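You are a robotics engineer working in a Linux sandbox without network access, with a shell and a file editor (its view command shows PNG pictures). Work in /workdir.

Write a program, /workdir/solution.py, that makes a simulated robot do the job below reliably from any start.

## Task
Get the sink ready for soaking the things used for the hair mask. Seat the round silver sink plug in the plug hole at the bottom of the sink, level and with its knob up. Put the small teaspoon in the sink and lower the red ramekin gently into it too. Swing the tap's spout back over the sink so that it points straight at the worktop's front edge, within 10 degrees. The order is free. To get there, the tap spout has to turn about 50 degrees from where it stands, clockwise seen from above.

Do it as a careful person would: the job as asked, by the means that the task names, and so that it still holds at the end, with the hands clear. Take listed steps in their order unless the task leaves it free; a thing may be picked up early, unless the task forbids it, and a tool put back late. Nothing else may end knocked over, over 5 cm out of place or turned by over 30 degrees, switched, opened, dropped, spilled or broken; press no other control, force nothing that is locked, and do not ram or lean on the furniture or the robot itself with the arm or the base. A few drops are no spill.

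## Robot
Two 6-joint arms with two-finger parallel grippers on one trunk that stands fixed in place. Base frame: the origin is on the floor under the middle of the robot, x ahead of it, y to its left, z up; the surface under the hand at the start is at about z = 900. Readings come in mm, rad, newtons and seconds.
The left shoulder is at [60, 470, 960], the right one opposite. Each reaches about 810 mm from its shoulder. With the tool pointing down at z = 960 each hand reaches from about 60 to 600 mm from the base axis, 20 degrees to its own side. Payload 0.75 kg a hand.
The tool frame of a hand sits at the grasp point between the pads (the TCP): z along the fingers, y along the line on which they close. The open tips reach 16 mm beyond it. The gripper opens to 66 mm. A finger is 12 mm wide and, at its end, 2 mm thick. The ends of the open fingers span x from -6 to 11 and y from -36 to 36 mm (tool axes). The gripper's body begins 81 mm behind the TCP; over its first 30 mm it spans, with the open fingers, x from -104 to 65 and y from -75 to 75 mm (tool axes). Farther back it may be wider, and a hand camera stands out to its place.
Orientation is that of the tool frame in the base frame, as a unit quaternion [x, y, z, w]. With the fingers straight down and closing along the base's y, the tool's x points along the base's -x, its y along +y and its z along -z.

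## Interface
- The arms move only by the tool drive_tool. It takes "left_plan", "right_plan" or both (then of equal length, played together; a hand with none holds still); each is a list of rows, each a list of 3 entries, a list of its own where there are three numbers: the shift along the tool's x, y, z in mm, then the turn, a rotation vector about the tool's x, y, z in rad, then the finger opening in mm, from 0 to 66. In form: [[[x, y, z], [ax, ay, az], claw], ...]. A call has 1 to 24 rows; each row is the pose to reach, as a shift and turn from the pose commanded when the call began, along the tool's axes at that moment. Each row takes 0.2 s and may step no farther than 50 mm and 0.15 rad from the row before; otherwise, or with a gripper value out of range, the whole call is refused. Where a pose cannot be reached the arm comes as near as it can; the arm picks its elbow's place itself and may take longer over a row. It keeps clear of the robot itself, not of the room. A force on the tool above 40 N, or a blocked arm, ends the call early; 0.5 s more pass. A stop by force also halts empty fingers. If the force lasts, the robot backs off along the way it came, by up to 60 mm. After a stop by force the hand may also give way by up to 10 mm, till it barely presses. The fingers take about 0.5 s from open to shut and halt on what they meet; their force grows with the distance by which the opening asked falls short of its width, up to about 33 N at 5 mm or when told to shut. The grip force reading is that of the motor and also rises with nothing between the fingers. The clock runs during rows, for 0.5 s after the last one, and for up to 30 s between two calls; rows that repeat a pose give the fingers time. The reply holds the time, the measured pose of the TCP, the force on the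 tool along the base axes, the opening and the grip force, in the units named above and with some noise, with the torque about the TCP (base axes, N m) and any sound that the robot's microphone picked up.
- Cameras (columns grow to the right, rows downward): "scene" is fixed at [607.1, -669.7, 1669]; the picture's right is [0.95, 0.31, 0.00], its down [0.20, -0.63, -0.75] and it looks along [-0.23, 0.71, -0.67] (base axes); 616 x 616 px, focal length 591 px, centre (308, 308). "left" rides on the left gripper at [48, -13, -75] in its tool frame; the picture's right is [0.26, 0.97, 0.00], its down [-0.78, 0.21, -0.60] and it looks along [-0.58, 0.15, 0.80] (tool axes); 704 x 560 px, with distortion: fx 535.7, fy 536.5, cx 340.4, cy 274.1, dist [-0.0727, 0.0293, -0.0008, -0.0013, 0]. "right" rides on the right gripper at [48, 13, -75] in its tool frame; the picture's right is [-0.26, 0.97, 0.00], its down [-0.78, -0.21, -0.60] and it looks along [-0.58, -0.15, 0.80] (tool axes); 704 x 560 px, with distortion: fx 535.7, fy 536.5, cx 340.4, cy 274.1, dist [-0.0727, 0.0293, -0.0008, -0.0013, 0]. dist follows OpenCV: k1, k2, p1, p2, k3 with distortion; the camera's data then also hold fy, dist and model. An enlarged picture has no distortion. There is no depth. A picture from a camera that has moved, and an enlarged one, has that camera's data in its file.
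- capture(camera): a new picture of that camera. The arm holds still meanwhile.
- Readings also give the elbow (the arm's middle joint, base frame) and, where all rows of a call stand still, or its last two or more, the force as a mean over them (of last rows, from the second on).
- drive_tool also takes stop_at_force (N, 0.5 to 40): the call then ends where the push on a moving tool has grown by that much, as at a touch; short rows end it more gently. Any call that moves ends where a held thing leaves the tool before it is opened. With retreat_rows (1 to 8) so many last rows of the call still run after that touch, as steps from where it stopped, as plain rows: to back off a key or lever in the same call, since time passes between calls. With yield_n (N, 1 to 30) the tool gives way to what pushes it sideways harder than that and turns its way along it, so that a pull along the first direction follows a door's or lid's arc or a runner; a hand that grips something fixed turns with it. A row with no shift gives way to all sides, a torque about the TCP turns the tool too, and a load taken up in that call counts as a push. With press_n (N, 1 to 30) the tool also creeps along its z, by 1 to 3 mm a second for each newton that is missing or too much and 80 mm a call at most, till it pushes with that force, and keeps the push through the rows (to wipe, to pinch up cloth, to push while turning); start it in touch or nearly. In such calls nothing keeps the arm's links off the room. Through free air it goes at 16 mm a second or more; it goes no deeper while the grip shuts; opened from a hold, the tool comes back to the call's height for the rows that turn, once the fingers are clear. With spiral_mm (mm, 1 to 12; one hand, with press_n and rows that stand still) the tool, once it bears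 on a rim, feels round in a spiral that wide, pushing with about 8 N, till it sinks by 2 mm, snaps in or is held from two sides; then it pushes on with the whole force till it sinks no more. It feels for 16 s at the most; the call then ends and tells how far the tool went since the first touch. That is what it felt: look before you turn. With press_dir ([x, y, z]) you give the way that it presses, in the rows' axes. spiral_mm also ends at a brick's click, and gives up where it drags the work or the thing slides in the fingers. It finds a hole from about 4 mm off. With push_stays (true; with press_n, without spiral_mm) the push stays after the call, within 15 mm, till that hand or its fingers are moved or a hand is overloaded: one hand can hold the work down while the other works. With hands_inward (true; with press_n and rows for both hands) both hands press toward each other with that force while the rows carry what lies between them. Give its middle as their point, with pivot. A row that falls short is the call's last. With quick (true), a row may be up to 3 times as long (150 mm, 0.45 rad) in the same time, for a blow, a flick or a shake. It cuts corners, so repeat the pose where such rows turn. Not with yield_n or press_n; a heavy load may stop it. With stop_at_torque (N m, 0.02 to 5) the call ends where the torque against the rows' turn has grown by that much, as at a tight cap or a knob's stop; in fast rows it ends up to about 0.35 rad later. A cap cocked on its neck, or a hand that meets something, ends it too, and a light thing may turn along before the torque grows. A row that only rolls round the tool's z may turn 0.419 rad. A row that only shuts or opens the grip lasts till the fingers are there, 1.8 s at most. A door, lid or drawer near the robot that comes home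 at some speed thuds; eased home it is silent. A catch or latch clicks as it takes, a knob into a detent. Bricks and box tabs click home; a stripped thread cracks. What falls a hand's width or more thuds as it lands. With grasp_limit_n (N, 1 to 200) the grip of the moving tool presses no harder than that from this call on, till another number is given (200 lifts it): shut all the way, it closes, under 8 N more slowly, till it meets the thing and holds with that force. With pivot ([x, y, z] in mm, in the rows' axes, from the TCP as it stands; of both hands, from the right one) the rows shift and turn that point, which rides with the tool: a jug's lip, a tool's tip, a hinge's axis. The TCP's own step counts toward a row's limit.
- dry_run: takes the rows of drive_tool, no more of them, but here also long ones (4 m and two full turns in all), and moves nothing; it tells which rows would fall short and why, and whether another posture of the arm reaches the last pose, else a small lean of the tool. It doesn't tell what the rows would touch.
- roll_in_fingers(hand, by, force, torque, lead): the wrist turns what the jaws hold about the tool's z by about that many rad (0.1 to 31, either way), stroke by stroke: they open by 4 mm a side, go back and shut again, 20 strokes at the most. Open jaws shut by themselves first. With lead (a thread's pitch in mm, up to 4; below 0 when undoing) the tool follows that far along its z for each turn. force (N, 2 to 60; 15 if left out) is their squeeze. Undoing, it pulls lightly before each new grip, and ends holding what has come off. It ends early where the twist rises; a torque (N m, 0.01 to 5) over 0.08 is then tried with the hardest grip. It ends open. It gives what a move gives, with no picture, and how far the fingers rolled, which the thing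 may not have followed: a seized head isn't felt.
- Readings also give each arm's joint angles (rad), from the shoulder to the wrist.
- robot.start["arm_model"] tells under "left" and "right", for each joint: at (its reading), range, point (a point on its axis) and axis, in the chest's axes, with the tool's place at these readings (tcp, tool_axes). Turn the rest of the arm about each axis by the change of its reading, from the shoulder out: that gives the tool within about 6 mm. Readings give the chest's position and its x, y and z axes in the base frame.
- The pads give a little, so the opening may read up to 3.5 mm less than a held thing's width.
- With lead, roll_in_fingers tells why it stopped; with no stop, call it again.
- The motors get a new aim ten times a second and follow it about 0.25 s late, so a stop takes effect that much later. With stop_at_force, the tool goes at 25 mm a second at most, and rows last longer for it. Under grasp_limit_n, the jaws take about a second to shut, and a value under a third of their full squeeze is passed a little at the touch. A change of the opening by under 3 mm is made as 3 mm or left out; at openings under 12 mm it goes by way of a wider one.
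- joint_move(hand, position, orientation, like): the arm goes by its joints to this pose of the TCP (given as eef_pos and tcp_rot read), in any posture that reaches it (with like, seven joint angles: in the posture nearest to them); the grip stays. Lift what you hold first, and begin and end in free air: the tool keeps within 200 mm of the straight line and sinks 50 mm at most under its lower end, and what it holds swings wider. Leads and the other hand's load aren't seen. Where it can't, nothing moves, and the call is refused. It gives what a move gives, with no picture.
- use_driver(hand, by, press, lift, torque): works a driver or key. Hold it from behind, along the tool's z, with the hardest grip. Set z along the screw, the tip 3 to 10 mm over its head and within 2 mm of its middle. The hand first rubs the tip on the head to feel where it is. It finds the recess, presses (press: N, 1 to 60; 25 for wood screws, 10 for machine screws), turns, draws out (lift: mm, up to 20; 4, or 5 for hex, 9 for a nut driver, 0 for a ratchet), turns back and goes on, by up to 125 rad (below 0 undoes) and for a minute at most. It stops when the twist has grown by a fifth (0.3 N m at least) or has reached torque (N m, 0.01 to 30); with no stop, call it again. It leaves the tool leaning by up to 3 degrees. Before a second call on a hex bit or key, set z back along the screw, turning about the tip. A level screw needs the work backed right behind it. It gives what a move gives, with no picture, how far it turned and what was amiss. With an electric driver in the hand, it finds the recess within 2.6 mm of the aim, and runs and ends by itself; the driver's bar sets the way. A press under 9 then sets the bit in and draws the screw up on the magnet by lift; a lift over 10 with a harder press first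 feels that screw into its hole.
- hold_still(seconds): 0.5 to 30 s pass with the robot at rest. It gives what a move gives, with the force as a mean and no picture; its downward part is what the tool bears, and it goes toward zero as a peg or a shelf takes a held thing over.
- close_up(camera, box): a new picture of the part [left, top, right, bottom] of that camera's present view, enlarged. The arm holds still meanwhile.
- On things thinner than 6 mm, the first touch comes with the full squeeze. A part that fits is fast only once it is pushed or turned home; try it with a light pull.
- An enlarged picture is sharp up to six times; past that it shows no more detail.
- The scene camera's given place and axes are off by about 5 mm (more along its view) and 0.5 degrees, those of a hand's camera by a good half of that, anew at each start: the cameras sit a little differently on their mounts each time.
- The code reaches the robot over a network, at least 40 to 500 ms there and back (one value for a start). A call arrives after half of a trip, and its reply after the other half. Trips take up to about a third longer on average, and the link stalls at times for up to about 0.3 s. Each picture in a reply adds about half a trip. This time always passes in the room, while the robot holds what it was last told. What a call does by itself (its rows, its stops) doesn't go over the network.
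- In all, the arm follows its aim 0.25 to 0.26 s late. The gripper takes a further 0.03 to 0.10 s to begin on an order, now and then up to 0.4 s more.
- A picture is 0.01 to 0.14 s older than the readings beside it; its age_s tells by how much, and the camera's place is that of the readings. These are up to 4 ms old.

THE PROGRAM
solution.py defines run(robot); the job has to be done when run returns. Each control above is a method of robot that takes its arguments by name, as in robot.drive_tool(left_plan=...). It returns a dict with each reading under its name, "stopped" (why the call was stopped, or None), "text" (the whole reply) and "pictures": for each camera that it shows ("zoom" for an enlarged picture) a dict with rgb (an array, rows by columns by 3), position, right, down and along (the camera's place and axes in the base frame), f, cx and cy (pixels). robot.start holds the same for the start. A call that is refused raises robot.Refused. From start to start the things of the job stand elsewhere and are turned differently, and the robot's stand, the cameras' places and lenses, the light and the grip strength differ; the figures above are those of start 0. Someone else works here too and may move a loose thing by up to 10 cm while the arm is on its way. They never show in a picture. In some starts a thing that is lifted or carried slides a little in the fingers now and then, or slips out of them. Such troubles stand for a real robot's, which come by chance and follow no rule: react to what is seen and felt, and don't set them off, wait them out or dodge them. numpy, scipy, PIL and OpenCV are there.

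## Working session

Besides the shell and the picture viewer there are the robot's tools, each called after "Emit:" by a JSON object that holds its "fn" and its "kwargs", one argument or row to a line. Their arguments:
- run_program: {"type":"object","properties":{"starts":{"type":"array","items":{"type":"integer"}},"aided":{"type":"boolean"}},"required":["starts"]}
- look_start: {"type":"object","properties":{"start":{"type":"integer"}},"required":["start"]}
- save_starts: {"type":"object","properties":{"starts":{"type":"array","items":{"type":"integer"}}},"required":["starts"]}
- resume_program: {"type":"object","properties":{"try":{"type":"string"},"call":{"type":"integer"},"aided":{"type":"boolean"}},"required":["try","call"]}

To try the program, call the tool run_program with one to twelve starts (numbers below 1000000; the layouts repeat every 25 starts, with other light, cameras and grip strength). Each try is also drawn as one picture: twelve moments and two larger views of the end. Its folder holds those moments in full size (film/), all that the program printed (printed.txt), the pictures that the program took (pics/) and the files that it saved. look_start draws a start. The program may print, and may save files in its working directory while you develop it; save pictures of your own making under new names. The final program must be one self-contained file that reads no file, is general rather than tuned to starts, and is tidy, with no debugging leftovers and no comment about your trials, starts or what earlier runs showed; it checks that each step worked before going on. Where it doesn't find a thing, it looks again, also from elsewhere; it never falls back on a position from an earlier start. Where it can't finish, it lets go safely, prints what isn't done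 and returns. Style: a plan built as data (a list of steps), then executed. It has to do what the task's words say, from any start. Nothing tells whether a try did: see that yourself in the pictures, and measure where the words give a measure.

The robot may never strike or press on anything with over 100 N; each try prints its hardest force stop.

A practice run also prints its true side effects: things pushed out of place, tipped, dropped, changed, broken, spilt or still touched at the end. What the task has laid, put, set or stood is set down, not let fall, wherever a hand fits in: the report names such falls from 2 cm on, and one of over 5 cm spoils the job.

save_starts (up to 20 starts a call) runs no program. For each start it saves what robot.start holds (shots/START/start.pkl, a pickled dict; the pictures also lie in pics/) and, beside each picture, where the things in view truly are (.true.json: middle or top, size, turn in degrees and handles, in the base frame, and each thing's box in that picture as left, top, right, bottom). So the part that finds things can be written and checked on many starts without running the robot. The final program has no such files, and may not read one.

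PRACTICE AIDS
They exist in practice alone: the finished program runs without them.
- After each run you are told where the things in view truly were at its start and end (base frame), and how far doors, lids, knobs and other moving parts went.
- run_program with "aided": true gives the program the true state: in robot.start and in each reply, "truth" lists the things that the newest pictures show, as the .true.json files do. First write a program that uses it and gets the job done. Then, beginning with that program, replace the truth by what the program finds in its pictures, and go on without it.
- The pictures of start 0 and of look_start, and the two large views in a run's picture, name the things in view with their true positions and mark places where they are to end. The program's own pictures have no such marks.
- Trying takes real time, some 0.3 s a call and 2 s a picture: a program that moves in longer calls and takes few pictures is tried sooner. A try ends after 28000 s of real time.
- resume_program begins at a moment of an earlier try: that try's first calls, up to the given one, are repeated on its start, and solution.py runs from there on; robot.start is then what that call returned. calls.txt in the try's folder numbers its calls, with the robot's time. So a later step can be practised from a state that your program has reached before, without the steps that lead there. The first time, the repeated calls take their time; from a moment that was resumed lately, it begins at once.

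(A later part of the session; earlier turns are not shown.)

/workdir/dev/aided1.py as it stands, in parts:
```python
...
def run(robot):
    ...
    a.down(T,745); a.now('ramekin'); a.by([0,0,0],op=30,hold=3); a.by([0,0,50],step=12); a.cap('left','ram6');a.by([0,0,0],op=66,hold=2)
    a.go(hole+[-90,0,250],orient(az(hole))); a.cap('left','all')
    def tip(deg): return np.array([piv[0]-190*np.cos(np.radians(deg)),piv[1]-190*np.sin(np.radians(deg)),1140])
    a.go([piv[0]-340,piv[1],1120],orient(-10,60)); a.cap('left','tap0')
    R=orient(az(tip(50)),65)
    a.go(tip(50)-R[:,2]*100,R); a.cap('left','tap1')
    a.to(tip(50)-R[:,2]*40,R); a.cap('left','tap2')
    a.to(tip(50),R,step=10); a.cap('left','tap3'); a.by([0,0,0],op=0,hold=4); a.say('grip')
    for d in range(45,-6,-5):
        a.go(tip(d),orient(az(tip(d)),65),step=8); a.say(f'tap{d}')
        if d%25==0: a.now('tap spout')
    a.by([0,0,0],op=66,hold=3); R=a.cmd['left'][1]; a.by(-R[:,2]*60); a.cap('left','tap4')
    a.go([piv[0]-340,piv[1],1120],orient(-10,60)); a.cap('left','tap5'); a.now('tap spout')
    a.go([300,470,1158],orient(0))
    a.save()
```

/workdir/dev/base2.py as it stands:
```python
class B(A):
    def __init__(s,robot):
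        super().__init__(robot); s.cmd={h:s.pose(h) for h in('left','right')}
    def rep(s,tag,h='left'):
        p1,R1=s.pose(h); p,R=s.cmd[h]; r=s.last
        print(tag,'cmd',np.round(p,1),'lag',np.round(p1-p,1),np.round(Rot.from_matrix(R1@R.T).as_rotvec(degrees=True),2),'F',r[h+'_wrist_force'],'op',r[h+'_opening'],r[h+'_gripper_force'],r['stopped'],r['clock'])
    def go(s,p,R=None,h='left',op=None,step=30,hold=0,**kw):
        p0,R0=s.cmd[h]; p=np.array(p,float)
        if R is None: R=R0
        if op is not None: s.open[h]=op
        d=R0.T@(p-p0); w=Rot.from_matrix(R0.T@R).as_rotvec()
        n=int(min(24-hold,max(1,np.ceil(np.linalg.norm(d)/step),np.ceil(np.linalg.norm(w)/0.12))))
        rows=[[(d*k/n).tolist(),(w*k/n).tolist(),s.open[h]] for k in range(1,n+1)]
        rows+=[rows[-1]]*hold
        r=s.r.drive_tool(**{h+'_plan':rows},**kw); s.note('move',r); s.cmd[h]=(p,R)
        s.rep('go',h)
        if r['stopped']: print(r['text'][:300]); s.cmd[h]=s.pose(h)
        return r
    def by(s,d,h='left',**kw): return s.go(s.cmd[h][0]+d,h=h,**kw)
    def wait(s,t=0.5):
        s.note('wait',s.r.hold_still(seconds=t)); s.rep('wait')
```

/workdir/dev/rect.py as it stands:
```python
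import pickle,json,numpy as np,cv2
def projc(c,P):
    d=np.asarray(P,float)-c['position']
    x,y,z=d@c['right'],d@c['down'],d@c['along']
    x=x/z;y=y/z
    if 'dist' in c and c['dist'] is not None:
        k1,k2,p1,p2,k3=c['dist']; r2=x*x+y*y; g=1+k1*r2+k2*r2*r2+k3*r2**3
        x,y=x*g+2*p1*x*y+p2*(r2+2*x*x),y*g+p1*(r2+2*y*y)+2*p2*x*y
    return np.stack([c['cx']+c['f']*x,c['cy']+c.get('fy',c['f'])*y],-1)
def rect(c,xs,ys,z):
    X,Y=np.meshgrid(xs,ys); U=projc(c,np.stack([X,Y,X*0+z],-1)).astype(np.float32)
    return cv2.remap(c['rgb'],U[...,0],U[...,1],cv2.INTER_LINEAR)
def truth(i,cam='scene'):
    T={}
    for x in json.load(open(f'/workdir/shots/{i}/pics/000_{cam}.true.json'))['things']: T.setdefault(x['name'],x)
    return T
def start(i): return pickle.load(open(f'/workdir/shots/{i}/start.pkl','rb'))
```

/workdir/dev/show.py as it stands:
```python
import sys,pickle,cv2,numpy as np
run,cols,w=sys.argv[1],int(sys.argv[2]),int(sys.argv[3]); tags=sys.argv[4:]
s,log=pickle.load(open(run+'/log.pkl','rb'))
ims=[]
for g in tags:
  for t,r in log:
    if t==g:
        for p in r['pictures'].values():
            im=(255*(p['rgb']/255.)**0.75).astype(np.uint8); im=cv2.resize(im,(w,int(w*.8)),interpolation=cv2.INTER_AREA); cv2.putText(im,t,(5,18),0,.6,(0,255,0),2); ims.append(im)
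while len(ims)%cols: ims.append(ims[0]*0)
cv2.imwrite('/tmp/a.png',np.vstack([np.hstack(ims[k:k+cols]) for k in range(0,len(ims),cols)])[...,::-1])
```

View /tmp/a.png

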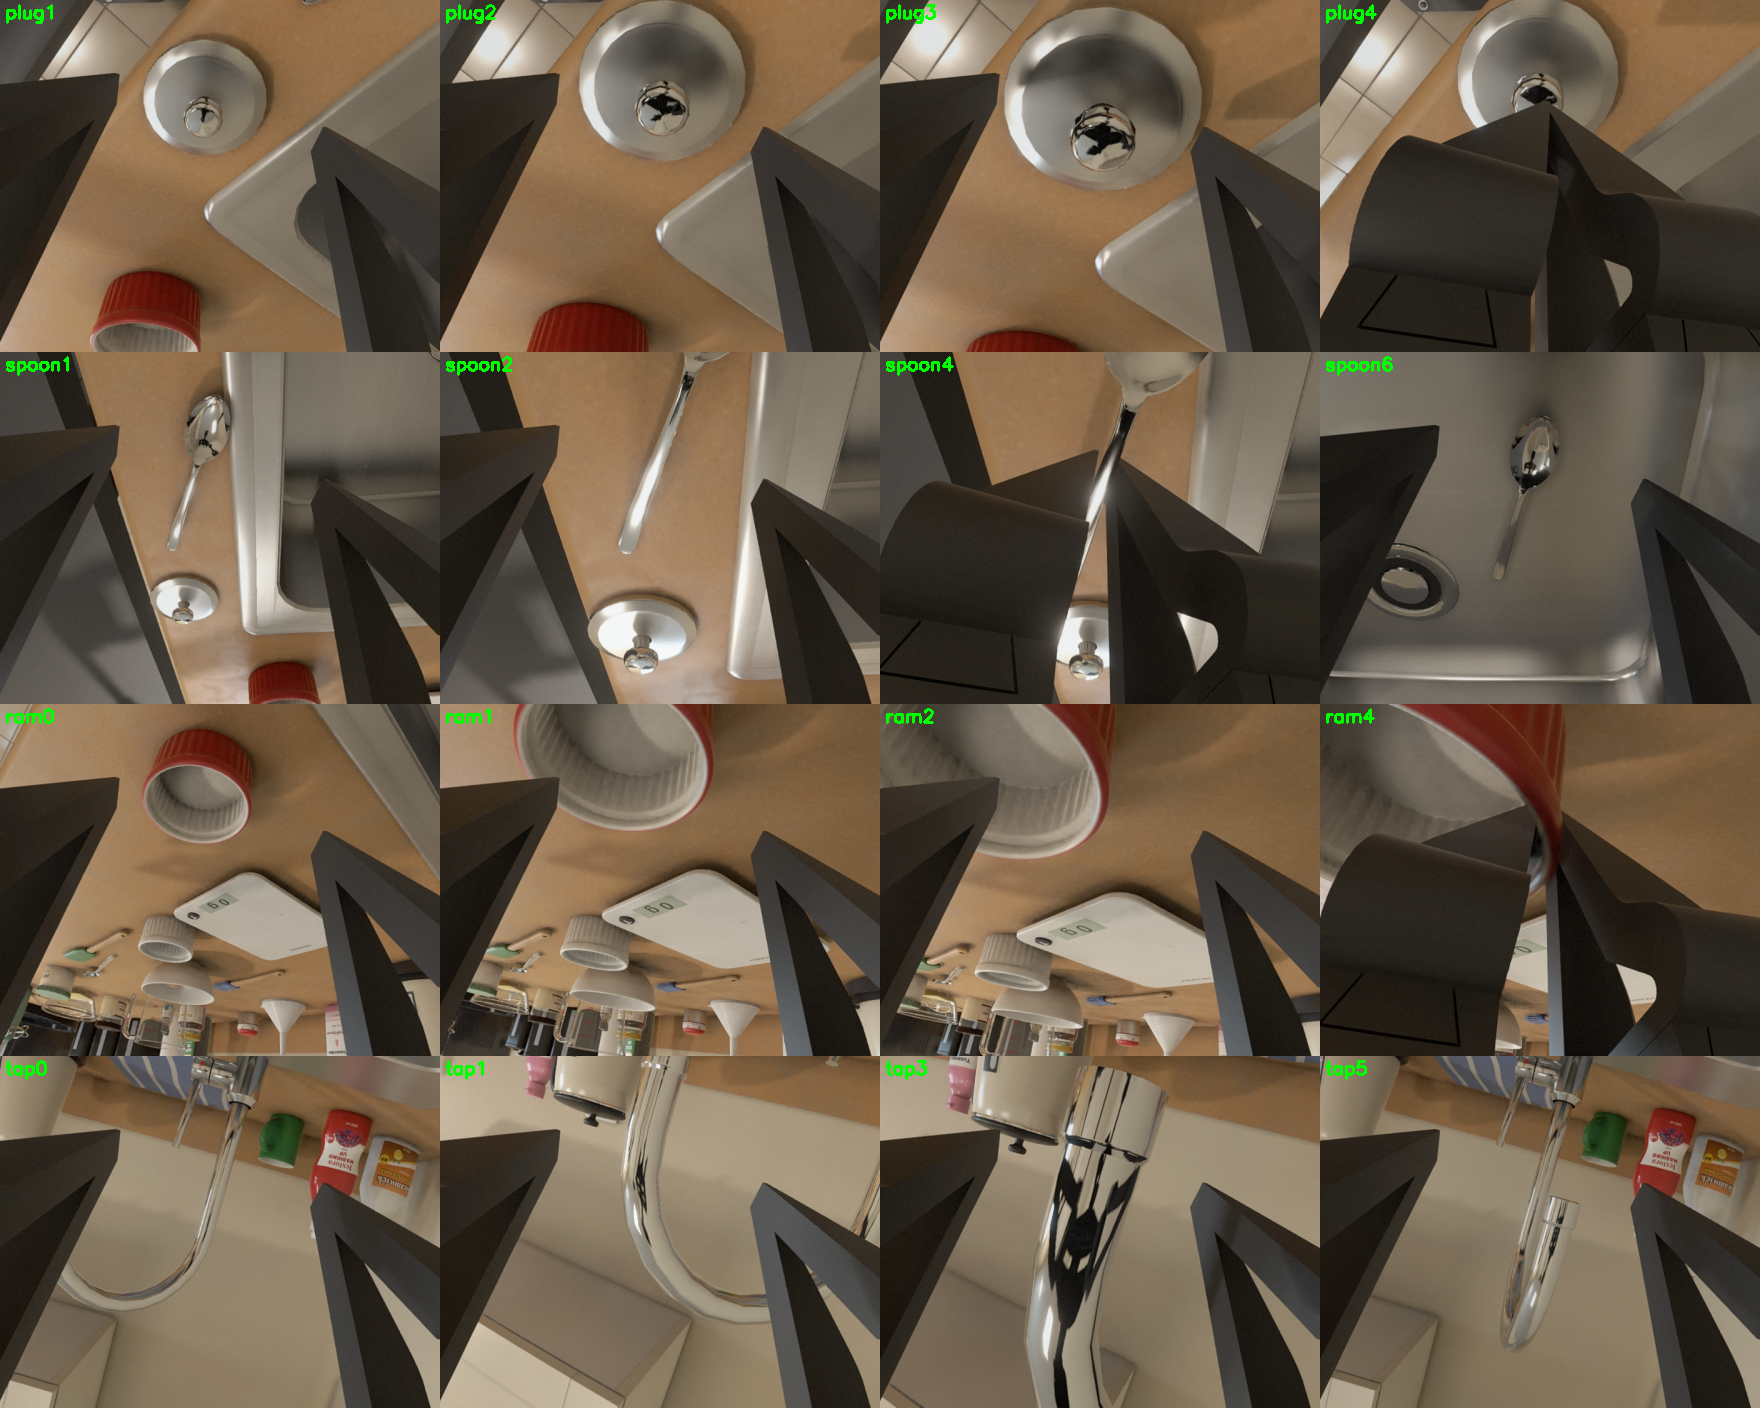

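```bash
cd /workdir
cat > dev/quiet.py <<'E'
import builtins
def print(*a,**k):
    with open('out.txt','a') as f: builtins.print(*a,file=f,**k)
E
cat dev/quiet.py dev/base.py dev/base2.py dev/aided1.py > solution.py; sed -i "s/print(r\['text'\]\[:300\])/print(r['stopped'])/; s/range(45,-6,-5)/range(45,-1,-5)/" solution.py
```

```text
(no output)
```

Emit:
{"fn": "run_program", "kwargs": {
  "starts": [3,13,18,19],
  "aided": true
}}

```text
start 3: the program ran to its end; ended at 229 s after 222 calls; force stops 1, the hardest at 40 N; side effects: none; picture: runs/006_start3/film.png
truly, at the start (base frame, mm): plug middle [314.0, 142.0, 913.0], turned -96.0 degrees; kitchen sink plug hole top [625.0, 328.0, 730.0], turned -90.0 degrees; teaspoon middle [327.0, 303.0, 907.0], turned 111.0 degrees; sink bowl middle [597.0, 328.0, 742.0], turned -90.0 degrees; ramekin middle [410.0, -19.0, 923.0], turned 149.0 degrees; tap spout middle [780.0, 268.0, 1172.0], turned to 50.0 degrees (shut 0.0, open 60.0); dish brush middle [470.0, 675.0, 920.0], turned 2.0 degrees; silicone spatula middle [568.0, -540.0, 906.0], turned -87.0 degrees; ramekin middle [600.0, -325.0, 923.0], turned -90.0 degrees
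truly, at the end (base frame, mm): plug middle [632.0, 329.0, 743.0], turned -65.0 degrees; kitchen sink plug hole top [625.0, 328.0, 730.0], turned -90.0 degrees; teaspoon middle [551.0, 416.0, 737.0], turned 175.0 degrees; sink bowl middle [597.0, 328.0, 742.0], turned -90.0 degrees; ramekin middle [562.0, 226.0, 753.0], turned 170.0 degrees; tap spout middle [752.0, 329.0, 1172.0], turned to -0.5 degrees (shut 0.0, open 60.0); silicone spatula middle [568.0, -540.0, 906.0], turned -87.0 degrees; ramekin middle [600.0, -325.0, 923.0], turned -90.0 degrees
truly, parts that move: tap spout turns from 0 (shut) to 60 (open) degrees: 50 at the start, -0.5 to 50 on the way, -0.5 at the end; tap lever turns from 0 (shut) to 40 (open) degrees: 0 at the start, 0 to 0 on the way, 0 at the end; left kitchen unit sink cupboard door turns from 0 (shut) to 94 (open) degrees: 0 at the start, 0 to 0 on the way, 0 at the end; kitchen scale tare button slides from 0 (shut) to 2 (open) mm: -0 at the start, -0 to -0 on the way, -0 at the end; top left kitchen unit drawer slides from 0 (shut) to 475 (open) mm: 0 at the start, 0 to 0 on the way, 0 at the end; right kitchen unit sink cupboard door turns from 0 (shut) to 94 (open) degrees: 0 at the start, 0 to 0 on the way, 0 at the end; kettle lid turns from 0 (shut) to 82 (open) degrees: -0 at the start, -0 to -0 on the way, -0 at the end; kettle switch turns from 0 (shut) to 14 (open) degrees: 0 at the start, 0 to 0 on the way, 0 at the end

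start 13: the program ran to its end; ended at 198 s after 219 calls; force stops 2, the hardest at 57 N; side effects: none; picture: runs/006_start13/film.png
truly, at the start (base frame, mm): plug middle [268.0, 195.0, 913.0], turned 140.0 degrees; kitchen sink plug hole top [575.0, 228.0, 730.0], turned -90.0 degrees; teaspoon middle [280.0, 405.0, 907.0], turned 111.0 degrees; sink bowl middle [547.0, 228.0, 742.0], turned -90.0 degrees; ramekin middle [274.0, 72.0, 923.0], turned -100.0 degrees; tap spout middle [730.0, 168.0, 1172.0], turned to 50.0 degrees (shut 0.0, open 60.0); dish brush middle [420.0, 575.0, 920.0], turned 2.0 degrees; ramekin middle [550.0, -425.0, 923.0], turned -90.0 degrees; kitchen scale tare button middle [523.0, -331.0, 919.0], slid to -0.0 (shut 0.0, open 2.0); silicone spatula middle [518.0, -640.0, 906.0], turned -87.0 degrees; top left kitchen unit drawer middle [478.0, -422.0, 770.0], slid to 0.0 (shut 0.0, open 475.0); sponge middle [650.0, 565.0, 916.0]; kitchen scale middle [605.0, -270.0, 909.0], turned -86.0 degrees; egg bowl middle [675.0, -540.0, 934.0], turned -90.0 degrees; egg middle [680.0, -519.0, 927.0], turned 84.0 degrees
truly, at the end (base frame, mm): plug middle [578.0, 229.0, 744.0], turned 167.0 degrees; kitchen sink plug hole top [575.0, 228.0, 730.0], turned -90.0 degrees; teaspoon middle [505.0, 330.0, 737.0], turned 156.0 degrees; sink bowl middle [547.0, 228.0, 742.0], turned -90.0 degrees; ramekin middle [509.0, 122.0, 753.0], turned -79.0 degrees; tap spout middle [702.0, 231.0, 1172.0], turned to -2.1 degrees (shut 0.0, open 60.0); ramekin middle [550.0, -425.0, 923.0], turned -90.0 degrees; kitchen scale tare button middle [523.0, -331.0, 919.0], slid to -0.0 (shut 0.0, open 2.0); silicone spatula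 middle [518.0, -640.0, 906.0], turned -87.0 degrees; top left kitchen unit drawer middle [478.0, -422.0, 770.0], slid to 0.0 (shut 0.0, open 475.0); kitchen scale middle [605.0, -270.0, 909.0], turned -86.0 degrees; egg bowl middle [675.0, -540.0, 934.0], turned -90.0 degrees; egg middle [680.0, -519.0, 927.0], turned 84.0 degrees
truly, parts that move: tap spout turns from 0 (shut) to 60 (open) degrees: 50 at the start, -2.1 to 50.2 on the way, -2.1 at the end; kitchen scale tare button slides from 0 (shut) to 2 (open) mm: -0 at the start, -0 to -0 on the way, -0 at the end; top left kitchen unit drawer slides from 0 (shut) to 475 (open) mm: 0 at the start, 0 to 0 on the way, 0 at the end; tap lever turns from 0 (shut) to 40 (open) degrees: 0 at the start, 0 to 0 on the way, 0 at the end; left kitchen unit sink cupboard door turns from 0 (shut) to 94 (open) degrees: 0 at the start, 0 to 0 on the way, 0 at the end; right kitchen unit sink cupboard door turns from 0 (shut) to 94 (open) degrees: 0 at the start, 0 to 0 on the way, 0 at the end; kettle lid turns from 0 (shut) to 82 (open) degrees: -0 at the start, -0 to -0 on the way, -0 at the end; kettle switch turns from 0 (shut) to 14 (open) degrees: 0 at the start, 0 to 0 on the way, 0 at the end

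start 18: the program ran to its end; ended at 217 s after 205 calls; force stops 0; side effects: none; picture: runs/006_start18/film.png
truly, at the start (base frame, mm): plug middle [294.0, 205.0, 915.0], turned -179.0 degrees; kitchen sink plug hole top [575.0, 328.0, 730.0], turned -90.0 degrees; teaspoon middle [283.0, 413.0, 907.0], turned 66.0 degrees; sink bowl middle [547.0, 328.0, 742.0], turned -90.0 degrees; ramekin middle [287.0, 9.0, 923.0], turned 59.0 degrees; tap spout middle [730.0, 268.0, 1172.0], turned to 50.0 degrees (shut 0.0, open 60.0); dish brush middle [420.0, 675.0, 920.0], turned 2.0 degrees; silicone spatula middle [518.0, -540.0, 906.0], turned -87.0 degrees; ramekin middle [550.0, -325.0, 923.0], turned -90.0 degrees; kitchen scale tare button middle [523.0, -231.0, 919.0], slid to -0.0 (shut 0.0, open 2.0); spoon middle [585.0, -645.0, 909.0], turned -82.0 degrees; egg bowl middle [675.0, -440.0, 934.0], turned -90.0 degrees; egg middle [680.0, -460.0, 928.0], turned -83.0 degrees; egg middle [680.0, -419.0, 927.0], turned 84.0 degrees
truly, at the end (base frame, mm): plug middle [577.0, 329.0, 743.0], turned -148.0 degrees; kitchen sink plug hole top [575.0, 328.0, 730.0], turned -90.0 degrees; teaspoon middle [513.0, 426.0, 737.0], turned -20.0 degrees; sink bowl middle [547.0, 328.0, 742.0], turned -90.0 degrees; ramekin middle [516.0, 222.0, 753.0], turned 93.0 degrees; tap spout middle [702.0, 328.0, 1172.0], turned to -0.4 degrees (shut 0.0, open 60.0); dish brush middle [420.0, 675.0, 920.0], turned 2.0 degrees; silicone spatula middle [518.0, -540.0, 906.0], turned -87.0 degrees; ramekin middle [550.0, -325.0, 923.0], turned -90.0 degrees; kitchen scale tare button middle [523.0, -231.0, 919.0], slid to -0.0 (shut 0.0, open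 2.0); spoon middle [585.0, -645.0, 909.0], turned -82.0 degrees; egg bowl middle [675.0, -440.0, 934.0], turned -90.0 degrees; egg middle [680.0, -460.0, 928.0], turned -83.0 degrees; egg middle [680.0, -419.0, 927.0], turned 84.0 degrees
truly, parts that move: tap spout turns from 0 (shut) to 60 (open) degrees: 50 at the start, -0.4 to 50 on the way, -0.4 at the end; kitchen scale tare button slides from 0 (shut) to 2 (open) mm: -0 at the start, -0 to -0 on the way, -0 at the end; tap lever turns from 0 (shut) to 40 (open) degrees: 0 at the start, 0 to 0 on the way, 0 at the end; kettle lid turns from 0 (shut) to 82 (open) degrees: -0 at the start, -0 to -0 on the way, -0 at the end

start 19: the program ran to its end; ended at 254 s after 232 calls; force stops 0; side effects: none; picture: runs/006_start19/film.png
truly, at the start (base frame, mm): plug middle [286.0, 50.0, 913.0], turned 97.0 degrees; kitchen sink plug hole top [575.0, 228.0, 730.0], turned -90.0 degrees; teaspoon middle [249.0, 231.0, 907.0], turned -80.0 degrees; sink bowl middle [547.0, 228.0, 742.0], turned -90.0 degrees; ramekin middle [349.0, -158.0, 923.0], turned 5.0 degrees; tap spout middle [730.0, 168.0, 1172.0], turned to 50.0 degrees (shut 0.0, open 60.0); dish brush middle [420.0, 575.0, 920.0], turned 2.0 degrees; ramekin middle [550.0, -425.0, 923.0], turned -90.0 degrees; kitchen scale tare button middle [523.0, -331.0, 919.0], slid to -0.0 (shut 0.0, open 2.0); silicone spatula middle [518.0, -640.0, 906.0], turned -87.0 degrees; sponge middle [650.0, 565.0, 916.0]; kitchen scale middle [605.0, -270.0, 909.0], turned -86.0 degrees; egg bowl middle [675.0, -540.0, 934.0], turned -90.0 degrees; egg middle [680.0, -519.0, 927.0], turned 84.0 degrees
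truly, at the end (base frame, mm): plug middle [573.0, 226.0, 744.0], turned 130.0 degrees; kitchen sink plug hole top [575.0, 228.0, 730.0], turned -90.0 degrees; teaspoon middle [510.0, 324.0, 737.0], turned -22.0 degrees; sink bowl middle [547.0, 228.0, 742.0], turned -90.0 degrees; ramekin middle [487.0, 117.0, 753.0], turned 50.0 degrees; tap spout middle [702.0, 227.0, 1172.0], turned to 0.6 degrees (shut 0.0, open 60.0); dish brush middle [420.0, 575.0, 920.0], turned 2.0 degrees; ramekin middle [550.0, -425.0, 923.0], turned -90.0 degrees; kitchen scale tare button middle [523.0, -331.0, 919.0], slid to -0.0 (shut 0.0, open 2.0); silicone spatula middle [518.0, -640.0, 906.0], turned -87.0 degrees; sponge middle [650.0, 565.0, 916.0]; kitchen scale middle [605.0, -270.0, 909.0], turned -86.0 degrees; egg bowl middle [675.0, -540.0, 934.0], turned -90.0 degrees; egg middle [680.0, -519.0, 927.0], turned 84.0 degrees
truly, parts that move: tap spout turns from 0 (shut) to 60 (open) degrees: 50 at the start, 0.6 to 50 on the way, 0.6 at the end; kitchen scale tare button slides from 0 (shut) to 2 (open) mm: -0 at the start, -0 to -0 on the way, -0 at the end; tap lever turns from 0 (shut) to 40 (open) degrees: 0 at the start, 0 to 0 on the way, 0 at the end; top left kitchen unit drawer slides from 0 (shut) to 475 (open) mm: 0 at the start, 0 to 0 on the way, 0 at the end; kettle lid turns from 0 (shut) to 82 (open) degrees: -0 at the start, -0 to -0 on the way, -0 at the end
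```

```bash
cd /workdir; for d in $(ls -d runs/* | tail -4); do echo $d; cat $d/out.txt | tr -s ' ' | grep -v -e '^tap' -e down | sed 's/cmd.*F/F/; s/, (\[[56].*//; s/None//g' | cut -c1-90 | tr '\n' ';'; echo; done
```

```text
runs/006_start13
grip F [-2.2, 2.0, 2.8] op 19.5 33.3  27.4;lift F [0.2, 1.2, -10.6] op 19.5 32.7  29.0; now [([270.0, 202.0, 949.0], 2, )]; now [([579.0, 227.0, 772.0], 0, )]; now [([579.0, 229.0, 744.0], 0, )];press F [-31.7, 15.2, 16.0] op 19.5 32.7  50.5;stopped in row 1 (left hand): the force on the tool passed its limit at 40 N (the readings;press F [-16.5, 7.6, 0.6] op 19.5 33.0 stopped in row 1 (left hand): the force on the tool; now [([579.0, 229.0, 744.0], 0, )]; now [([578.0, 229.0, 744.0], 0, )];grip F [-6.9, 0.3, 21.6] op 4.8 32.9  82.5;lift F [0.0, 0.1, -10.2] op 4.8 33.1  83.9; now [([275.0, 407.0, 941.0], 4, )]; now [([509.0, 331.0, 782.0], 5, )]; now [([505.0, 330.0, 737.0], 4, )];tilt 0.0;grip F [4.3, -5.4, 10.1] op 5.3 33.0  124.2;lift F [-1.5, 2.5, -11.3] op 5.0 33.7  125.8; now [([274.0, 87.0, 944.0], 4, ); now [([504.0, 123.0, 792.0], 3, ); now [([511.0, 125.0, 753.0], 0, );stopped in row 1 (left hand): the force on the tool passed its limit at 57 N (the readings;grip F [16.1, -11.2, 12.6] op 20.2 32.5  177.3; now [([708.0, 198.0, 1172.0], , 22.9)]; now [([702.0, 231.0, 1172.0], , -2.0)]; now [([702.0, 231.0, 1172.0], , -2.1)];
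runs/006_start18
grip F [-3.3, 2.7, 2.9] op 19.6 21.1  33.5;lift F [0.1, 0.5, -9.5] op 19.6 20.9  35.2; now [([293.0, 208.0, 952.0], 2, )]; now [([578.0, 328.0, 772.0], 3, )]; now [([576.0, 329.0, 744.0], 1, )];press F [-15.1, 5.2, 11.2] op 19.6 21.3  56.3;press F [-21.1, 6.2, 15.1] op 19.4 21.0  57.2; now [([577.0, 329.0, 743.0], 0, )]; now [([577.0, 329.0, 743.0], 0, )];grip F [-2.5, 1.2, 12.7] op 5.8 21.1  93.6;lift F [0.6, -1.2, -10.4] op 5.6 20.9  95.1; now [([279.0, 414.0, 944.0], 1, )]; now [([513.0, 425.0, 775.0], 2, )]; now [([513.0, 427.0, 737.0], 2, )];tilt 0.0;grip F [8.2, -13.5, 10.3] op 6.0 21.2  141.1;lift F [-8.6, 15.1, -9.0] op 5.4 20.8  142.8; now [([287.0, 16.0, 956.0], 4, ); now [([514.0, 222.0, 786.0], 4, ); now [([515.0, 222.0, 753.0], 0, );grip F [2.8, -3.4, 2.6] op 22.4 21.2  193.7; now [([709.0, 296.0, 1172.0], , 24.1)]; now [([702.0, 328.0, 1172.0], , -0.3)]; now [([702.0, 328.0, 1172.0], , -0.4)];
runs/006_start19
grip F [0.2, -1.5, 5.2] op 19.6 29.6  39.3;lift F [-0.7, 1.7, -8.1] op 19.6 30.2  41.1; now [([284.0, 51.0, 944.0], 2, )]; now [([571.0, 228.0, 770.0], 2, )]; now [([573.0, 226.0, 743.0], 0, )];press F [12.9, -3.2, 33.2] op 17.9 29.9  86.4;press F [4.3, 2.1, 35.4] op 17.9 29.7  87.4; now [([573.0, 226.0, 743.0], 0, )]; now [([573.0, 226.0, 744.0], 0, )];grip F [-2.6, 2.5, 9.0] op 5.3 30.6  124.3;lift F [2.0, -1.6, -9.6] op 5.3 30.6  126.0; now [([247.0, 233.0, 939.0], 6, )]; now [([511.0, 324.0, 775.0], 6, )]; now [([510.0, 324.0, 737.0], 5, )];tilt 38.619627546280626;grip F [-13.5, 26.0, -0.3] op 5.6 29.8  175.1;lift F [13.6, -21.2, -4.1] op 5.3 30.6  177.0; now [([343.0, -152.0, 930.0], 3, ); now [([510.0, 113.0, 782.0], 4, ); now [([506.0, 110.0, 754.0], 2, );grip F [-22.3, 16.4, -3.3] op 22.1 30.1  229.5; now [([709.0, 195.0, 1172.0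], , 24.8)]; now [([702.0, 227.0, 1172.0], , 0.7)]; now [([702.0, 227.0, 1172.0], , 0.6)];
runs/006_start3
grip F [4.4, -6.9, 11.0] op 18.0 33.0  35.3;lift F [0.3, -0.6, -9.1] op 18.0 33.0  37.0; now [([319.0, 147.0, 944.0], 2, )]; now [([631.0, 330.0, 770.0], 0, )]; now [([632.0, 328.0, 743.0], 0, )];press F [-19.7, 6.3, 32.9] op 16.5 32.8  70.9;stopped in row 1 (left hand): the force on the tool passed its limit at 40 N (the readings;press F [-23.3, 5.8, 0.6] op 16.5 32.8 stopped in row 1 (left hand): the force on the tool; now [([633.0, 328.0, 744.0], 0, )]; now [([632.0, 329.0, 743.0], 0, )];grip F [0.6, 1.5, 9.1] op 0.0 29.2  108.5;lift F [0.7, -0.1, -9.8] op 0.0 28.4  110.1; now [([324.0, 304.0, 946.0], 92, )]; now [([557.0, 425.0, 787.0], 91, )]; now [([554.0, 426.0, 746.0], 91, )];tilt 12.161563565197017;grip F [-17.9, 20.6, 0.2] op 5.5 32.9  156.4;lift F [-20.5, 26.8, -11.1] op 5.2 32.9  158.2; now [([409.0, -3.0, 961.0], 3, ); now [([564.0, 224.0, 792.0], 3, ); now [([565.0, 224.0, 753.0], 0, );grip F [-8.1, 2.9, 0.5] op 19.9 33.1  206.7; now [([758.0, 298.0, 1172.0], , 23.0)]; now [([752.0, 328.0, 1172.0], , -0.3)]; now [([752.0, 329.0, 1172.0], , -0.5)];
```

```bash
cd /workdir
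cat > /tmp/a.py <<'E'
import pickle
s,log=pickle.load(open('runs/006_start13/log.pkl','rb'))
k=[i for i,(t,r) in enumerate(log) if t=='all'][0]
for t,r in log[k-1:k+8]:
    print(t,r.get('left_eef_pos'),r.get('left_joint angles'),r.get('left_wrist_force'),r['stopped'])
E
python3 /tmp/a.py; python3 dev/show.py runs/006_start13 4 400 all tap0 tap1 tap2 plug5 plug6 plug7 plug9; cp /tmp/a.png /tmp/b.png;  python3 dev/show.py runs/006_start3 4 400 spoon0 spoon4 spoon5 plug9; python3 -c "
import cv2,numpy as np
cv2.imwrite('/tmp/a.png',np.vstack([cv2.imread('/tmp/b.png'),cv2.imread('/tmp/a.png')]))"
```

```text
move [483.4, 228.2, 962.7] [0.517, 0.494, 0.0, 1.189, 0.005, 1.485, 0.084] [-1.3, 0.2, -8.4] None
all None None None None
move [440.2, 229.7, 1116.1] [0.791, -0.187, 0.0, 1.92, -0.92, 0.691, 1.14] [10.6, -10.9, 4.9] None
tap0 None None None None
move [577.1, 136.9, 1187.0] [0.572, 0.265, 0.0, 1.185, 0.0, 0.552, 0.002] [-16.0, 9.7, -10.3] None
tap1 None None None None
move [624.7, 106.2, 1162.9] [0.571, 0.494, 0.0, 0.906, 0.007, 0.604, -0.002] [-21.7, 14.2, -12.3] None
move [628.6, 103.7, 1156.1] [0.572, 0.513, 0.0, 0.894, -0.002, 0.6, 0.003] [-17.4, 13.0, -8.1] None
move [628.0, 102.0, 1156.7] [0.576, 0.515, 0.0, 0.894, -0.007, 0.599, 0.01] [-10.0, 7.7, -2.6] None
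```

View /tmp/a.png

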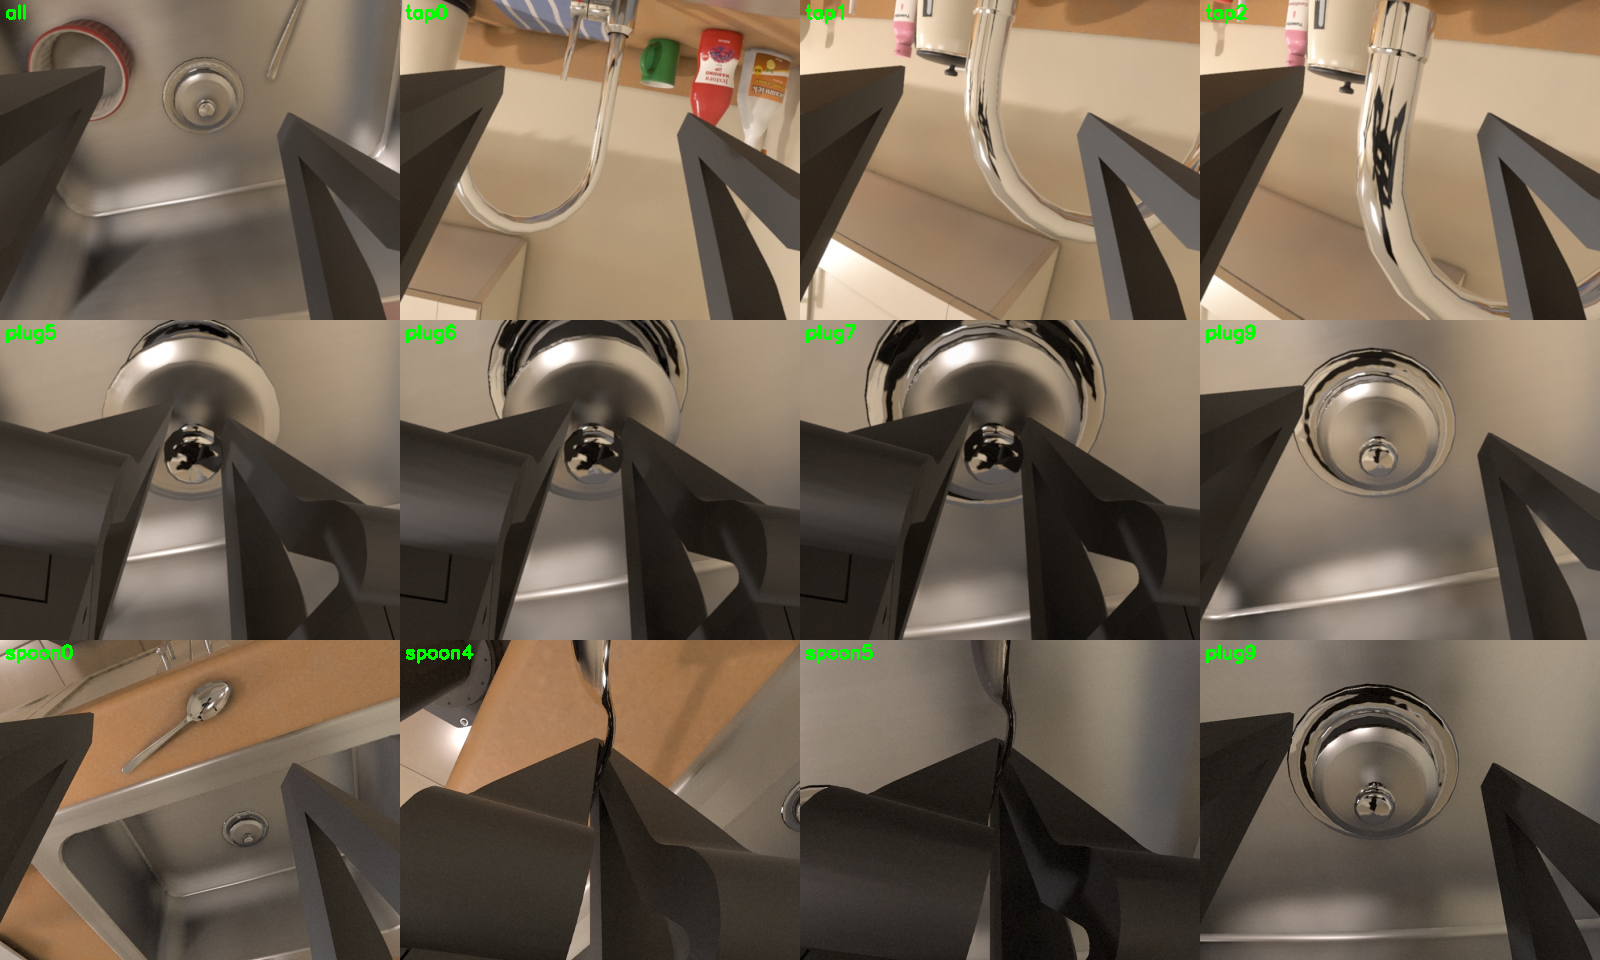

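```bash
cd /workdir && cat > /tmp/a.py <<'E'
import pickle
s,log=pickle.load(open('runs/006_start13/log.pkl','rb'))
k=[i for i,(t,r) in enumerate(log) if r['stopped']][-1]
for t,r in log[k-4:k+3]:
    print(t,r.get('left_eef_pos'),r.get('left_wrist_force'),r.get('left_opening'),r['stopped'])
E
python3 /tmp/a.py
```

```text
move [534.8, 155.4, 765.3] [22.8, -9.9, 24.6] 5.0 None
move [534.5, 155.8, 764.8] [21.6, -10.4, 27.8] 5.0 None
move [534.4, 155.8, 764.4] [23.1, -8.7, 30.2] 4.9 None
scene_ramekin None None None None
move [529.0, 157.4, 755.3] [-12.0, 7.6, -0.7] 21.8 stopped in row 1 (left hand): the force on the tool passed its limit at 57 N (the readings are from after the stop); the commanded pose is now the measured one
move [523.6, 161.4, 788.0] [8.0, -5.0, -6.9] 29.7 None
ram6 None None None None
```

```bash
cd /workdir
cat > /tmp/a.py <<'E'
import pickle,numpy as np
for n in (13,19):
  s,log=pickle.load(open(f'runs/006_start{n}/log.pkl','rb'))
  for tag in('plug6','ram5'):
    k=[i for i,(t,r) in enumerate(log) if t==tag][0]+2
    Z=[];F=[]
    while log[k][0]=='move': Z.append(log[k][1]['left_eef_pos'][2]); F.append(log[k][1]['left_wrist_force'][2]); k+=1
    print(n,tag,Z[0],' '.join(f'{-d:.1f}/{f:.0f}' for d,f in zip(np.diff(Z),F[1:]))[:260],Z[-1])
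E
python3 /tmp/a.py
```

```text
13 plug6 783.8 4.4/2 0.7/3 0.5/4 1.8/5 2.1/5 2.7/5 1.4/4 3.3/4 2.7/4 3.3/4 3.1/7 1.5/9 0.1/8 0.3/10 0.3/14 755.6
13 ram5 800.6 3.4/-0 3.0/-0 1.0/2 1.7/2 2.6/2 2.5/3 1.4/2 2.5/2 1.0/2 3.7/2 3.4/3 3.9/2 1.0/4 1.1/4 0.6/6 0.3/7 1.6/9 -0.0/10 -0.0/11 -0.0/11 0.1/12 0.1/15 -0.0/16 -0.0/18 -0.0/17 0.1/20 -0.0/21 -0.0/24 0.1/24 0.2/25 0.5/28 0.4/30 764.4
19 plug6 784.6 -1.2/2 0.4/2 4.7/1 1.6/2 0.2/4 1.0/4 3.1/4 1.2/5 1.7/5 2.7/4 2.2/6 2.3/4 3.1/5 2.0/4 0.6/8 0.8/10 0.4/12 0.3/14 0.9/15 1.3/16 1.9/16 0.3/16 -0.0/19 -0.0/17 -0.0/21 -0.0/21 -0.0/22 0.1/23 -0.0/26 -0.0/28 -0.0/31 753.0
19 ram5 798.1 1.6/3 3.0/3 2.7/3 3.8/5 4.4/6 3.1/7 2.5/6 2.7/8 0.4/10 0.6/10 0.1/7 0.5/7 0.2/6 0.3/6 0.1/6 -0.2/5 -0.0/4 0.4/6 0.3/8 -0.1/8 -0.1/9 -0.4/14 772.2
```

```bash
cd /workdir && cat > dev/vis.py <<'E'
import numpy as np, cv2
from scipy.spatial.transform import Rotation as Rot

class View:
    def __init__(self, pic):
        self.rgb = pic["rgb"]
        self.eye = np.array(pic["position"], float)
        self.axes = Rot.from_matrix(np.array([pic["right"], pic["down"], pic["along"]], float).T).as_matrix()
        self.focal = np.array([pic["f"], pic.get("fy") or pic["f"]], float)
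        self.centre = np.array([pic["cx"], pic["cy"]], float) - 0.5
        self.dist = np.zeros(5) if pic.get("dist") is None else np.array(pic["dist"], float)
        self.size = np.array(self.rgb.shape[1::-1])
        self.clear = np.ones(self.rgb.shape[:2], np.float32)
        self.fields = {}
    def project(self, points):
        q = (points - self.eye) @ self.axes
        depth = np.maximum(q[..., 2], 1.0)
        x, y = np.clip(q[..., 0] / depth, -2, 2), np.clip(q[..., 1] / depth, -2, 2)
        k1, k2, p1, p2, k3 = self.dist
        r2 = x * x + y * y
        g = 1 + r2 * (k1 + r2 * (k2 + r2 * k3))
        u = x * g + 2 * p1 * x * y + p2 * (r2 + 2 * x * x)
        v = y * g + 2 * p2 * x * y + p1 * (r2 + 2 * y * y)
        return np.stack([u, v], -1) * self.focal + self.centre
    def ray(self, uv):
        K=np.array([[self.focal[0],0,self.centre[0]],[0,self.focal[1],self.centre[1]],[0,0,1]])
        n=cv2.undistortPoints(np.array(uv,float).reshape(-1,1,2),K,self.dist).reshape(-1,2)
        return np.c_[n,np.ones(len(n))]@self.axes.T
def sample(image, uv):
    uv = uv.astype(np.float32)
    return cv2.remap(image, uv[..., 0], uv[..., 1], cv2.INTER_LINEAR)
def edge_map(rgb):
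    img = cv2.GaussianBlur(np.log(rgb.astype(np.float32) + 25), (0, 0), 1.0)
    gx, gy = cv2.Sobel(img, -1, 1, 0) / 8, cv2.Sobel(img, -1, 0, 1) / 8
    a, b = (gx * gx - gy * gy).sum(2), 2 * (gx * gy).sum(2)
    energy = np.hypot(a, b) + 1e-12
    angle = 0.5 * np.arctan2(b, a)
    grid = np.dstack(np.meshgrid(np.arange(rgb.shape[1]), np.arange(rgb.shape[0])))
    step = np.dstack([np.cos(angle), np.sin(angle)])
    crest = (energy >= sample(energy, grid + step)) & (energy >= sample(energy, grid - step))
    weight = crest / (energy + 8 * np.median(energy) + 1e-4)
    return np.dstack([a * weight, b * weight]).astype(np.float32)
def soften(edges, sigma):
    f = cv2.GaussianBlur(edges, (0, 0), sigma) * (2.5 * sigma)
    return f / np.maximum(np.hypot(f[..., 0], f[..., 1]), 1)[..., None]
E
cat > /tmp/a.py <<'E'
import sys; sys.path.insert(0,'/workdir/dev')
from rect import *; from vis import *
np.set_printoptions(precision=1,suppress=True)
def lines(rgb,poly):
    g=cv2.GaussianBlur(np.log(rgb.astype(np.float32).sum(2)/3+15),(0,0),1.0)
    poly=np.array(poly,float); P=[];N=[]
    for a,b in zip(poly,poly[1:]):
        t=(b-a)/np.linalg.norm(b-a); P.append(np.linspace(a,b,32)[1:-1]); N.append(np.tile([t[1],-t[0]],(30,1)))
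    P=np.concatenate(P);N=np.concatenate(N)
    S=np.dstack(np.meshgrid(np.arange(-35,36,.5),np.arange(-35,36,.5))).reshape(-1,1,2)
    d=sample(g,S+P+N*1.5)-sample(g,S+P-N*1.5); sc=np.tanh(d/.3).mean(1); k=sc.argmax()
    return S[k,0],sc[k]
A=[[130,122.5],[190,117],[187,160],[160,213]]; B=[[509,300],[498,240],[520,203],[572,233.5]]
out={'left':[],'right':[]}
for i in range(40):
    s=start(i)
    for h in out:
        im=s['pictures'][h]['rgb']
        if h=='right': im=np.ascontiguousarray(im[:,::-1])
        (a,sa),(b,sb)=lines(im,A),lines(im,B)
        out[h].append([*a,*b,sa*10,sb*10])
s=start(0)
for h in out:
    o=np.array(out[h]); print(h,'mean',o.mean(0),'sd',o.std(0),'min',o.min(0))
    eyes=[];axs=[]
    for i in range(40):
        s=start(i); v=View(s['pictures'][h]); R=Rot.from_quat(s[h+'_tcp_rot']).as_matrix(); eyes.append(R.T@(v.eye-s[h+'_eef_pos'])); axs.append(R.T@v.axes)
    v.eye=np.mean(eyes,0); v.axes=np.mean(axs,0); print(v.eye,np.std(eyes,0))
    for poly,sh,y in((A,o[:,:2].mean(0),-33),(B,o[:,2:4].mean(0),33)):
        uv=np.array(poly)+sh
        if h=='right': uv[:,0]=703-uv[:,0]; y=-y
        r=v.ray(uv); print(' on y',(v.eye+r*((y-v.eye[1])/r[:,1:2])).round(1).tolist()); print(' on z',(v.eye+r*((16-v.eye[2])/r[:,2:3])).round(1).tolist())
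E
python3 /tmp/a.py
```

```text
left mean [-20.8  -4.2  -4.8  -2.8   7.3   7.9] sd [ 8.8 10.6  8.6  8.1  1.1  0.7] min [-35.  -29.  -23.5 -19.    3.6   6.6]
[ 48.2 -12.8 -74.4] [0.3 0.2 0.2]
 on y [[20.1, -33.0, -14.6], [9.5, -33.0, 15.5], [1.0, -33.0, 16.0], [-0.9, -33.0, -0.0]]
 on z [[5.7, -43.3, 16.0], [9.3, -33.1, 16.0], [1.0, -33.0, 16.0], [-11.5, -37.3, 16.0]]
 on y [[-4.6, 33.0, 2.7], [-1.1, 33.0, 18.1], [8.5, 33.0, 16.9], [14.8, 33.0, -3.8]]
 on z [[-13.7, 40.9, 16.0], [0.0, 31.9, 16.0], [8.9, 32.6, 16.0], [5.4, 45.9, 16.0]]
right mean [ 5.4  0.3 19.4 -0.1  8.   9.5] sd [ 8.2  9.4 11.   6.6  0.8  1.1] min [-10.  -22.5  -1.  -16.    6.3   3.1]
[ 48.3  12.9 -74.5] [0.7 0.6 0.2]
 on y [[19.4, 33.0, -14.2], [8.1, 33.0, 17.2], [-0.8, 33.0, 17.8], [-2.5, 33.0, 1.1]]
 on z [[5.0, 43.1, 16.0], [8.6, 32.7, 16.0], [0.2, 32.6, 16.0], [-12.5, 37.0, 16.0]]
 on y [[-4.8, -33.0, 2.1], [-1.3, -33.0, 17.3], [8.3, -33.0, 16.2], [14.5, -33.0, -4.3]]
 on z [[-14.4, -41.3, 16.0], [-0.6, -32.3, 16.0], [8.4, -32.9, 16.0], [4.7, -46.3, 16.0]]
```

```bash
cd /workdir
cat > /tmp/a.py <<'E'
import sys; sys.path.insert(0,'/workdir/dev')
from rect import *; from vis import *
def get(run,tag):
    s,log=pickle.load(open(f'runs/{run}/log.pkl','rb'))
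    r=[r for t,r in log if t==tag][0]; return View(r['pictures']['left']),{x['name']:x for x in reversed(s['truth'])}
def top(v,c,yaw,hx,hy,res,grid=10):
    u=np.array([np.cos(yaw),np.sin(yaw),0]);w=np.array([-u[1],u[0],0])
    xs=np.arange(-hx,hx,res);ys=np.arange(hy,-hy,-res);X,Y=np.meshgrid(xs,ys)
    im=sample(v.rgb,v.project(c+X[...,None]*u+Y[...,None]*w)); im=(255*(im/255.)**.7).astype(np.uint8)
    for x in range(-hx,hx,grid):
        for y in range(-hy,hy,grid): cv2.circle(im,(int((x+hx)/res),int((hy-y)/res)),1,(0,255,0) if x and y else (255,0,0),-1)
    return im
rows=[]
a=[]
for run,tag in(('005_start0','spoon1'),('006_start18','spoon0')):
    v,T=get(run,tag); t=T['teaspoon']; a.append(top(v,np.array(t['centre']),np.radians(t['yaw']),80,30,.2))
rows.append(np.hstack(a))
v,T=get('005_start0','plug1'); a=[top(v,np.array(T['plug']['centre'])*[1,1,0]+[0,0,905],0,50,50,.25)]
v,T=get('005_start0','drain2'); a.append(top(v,np.array([575,278,730.]),0,50,50,.25))
v,T=get('006_start18','ram0'); a.append(top(v,np.array([287,9,946.]),0,50,50,.25))
v,T=get('006_start18','plug9'); a.append(top(v,np.array([575,328,730.]),0,50,50,.25))
rows.append(np.hstack(a))
cv2.imwrite('/tmp/a.png',np.vstack(rows)[...,::-1])
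E
python3 /tmp/a.py
```

```text
(no output)
```

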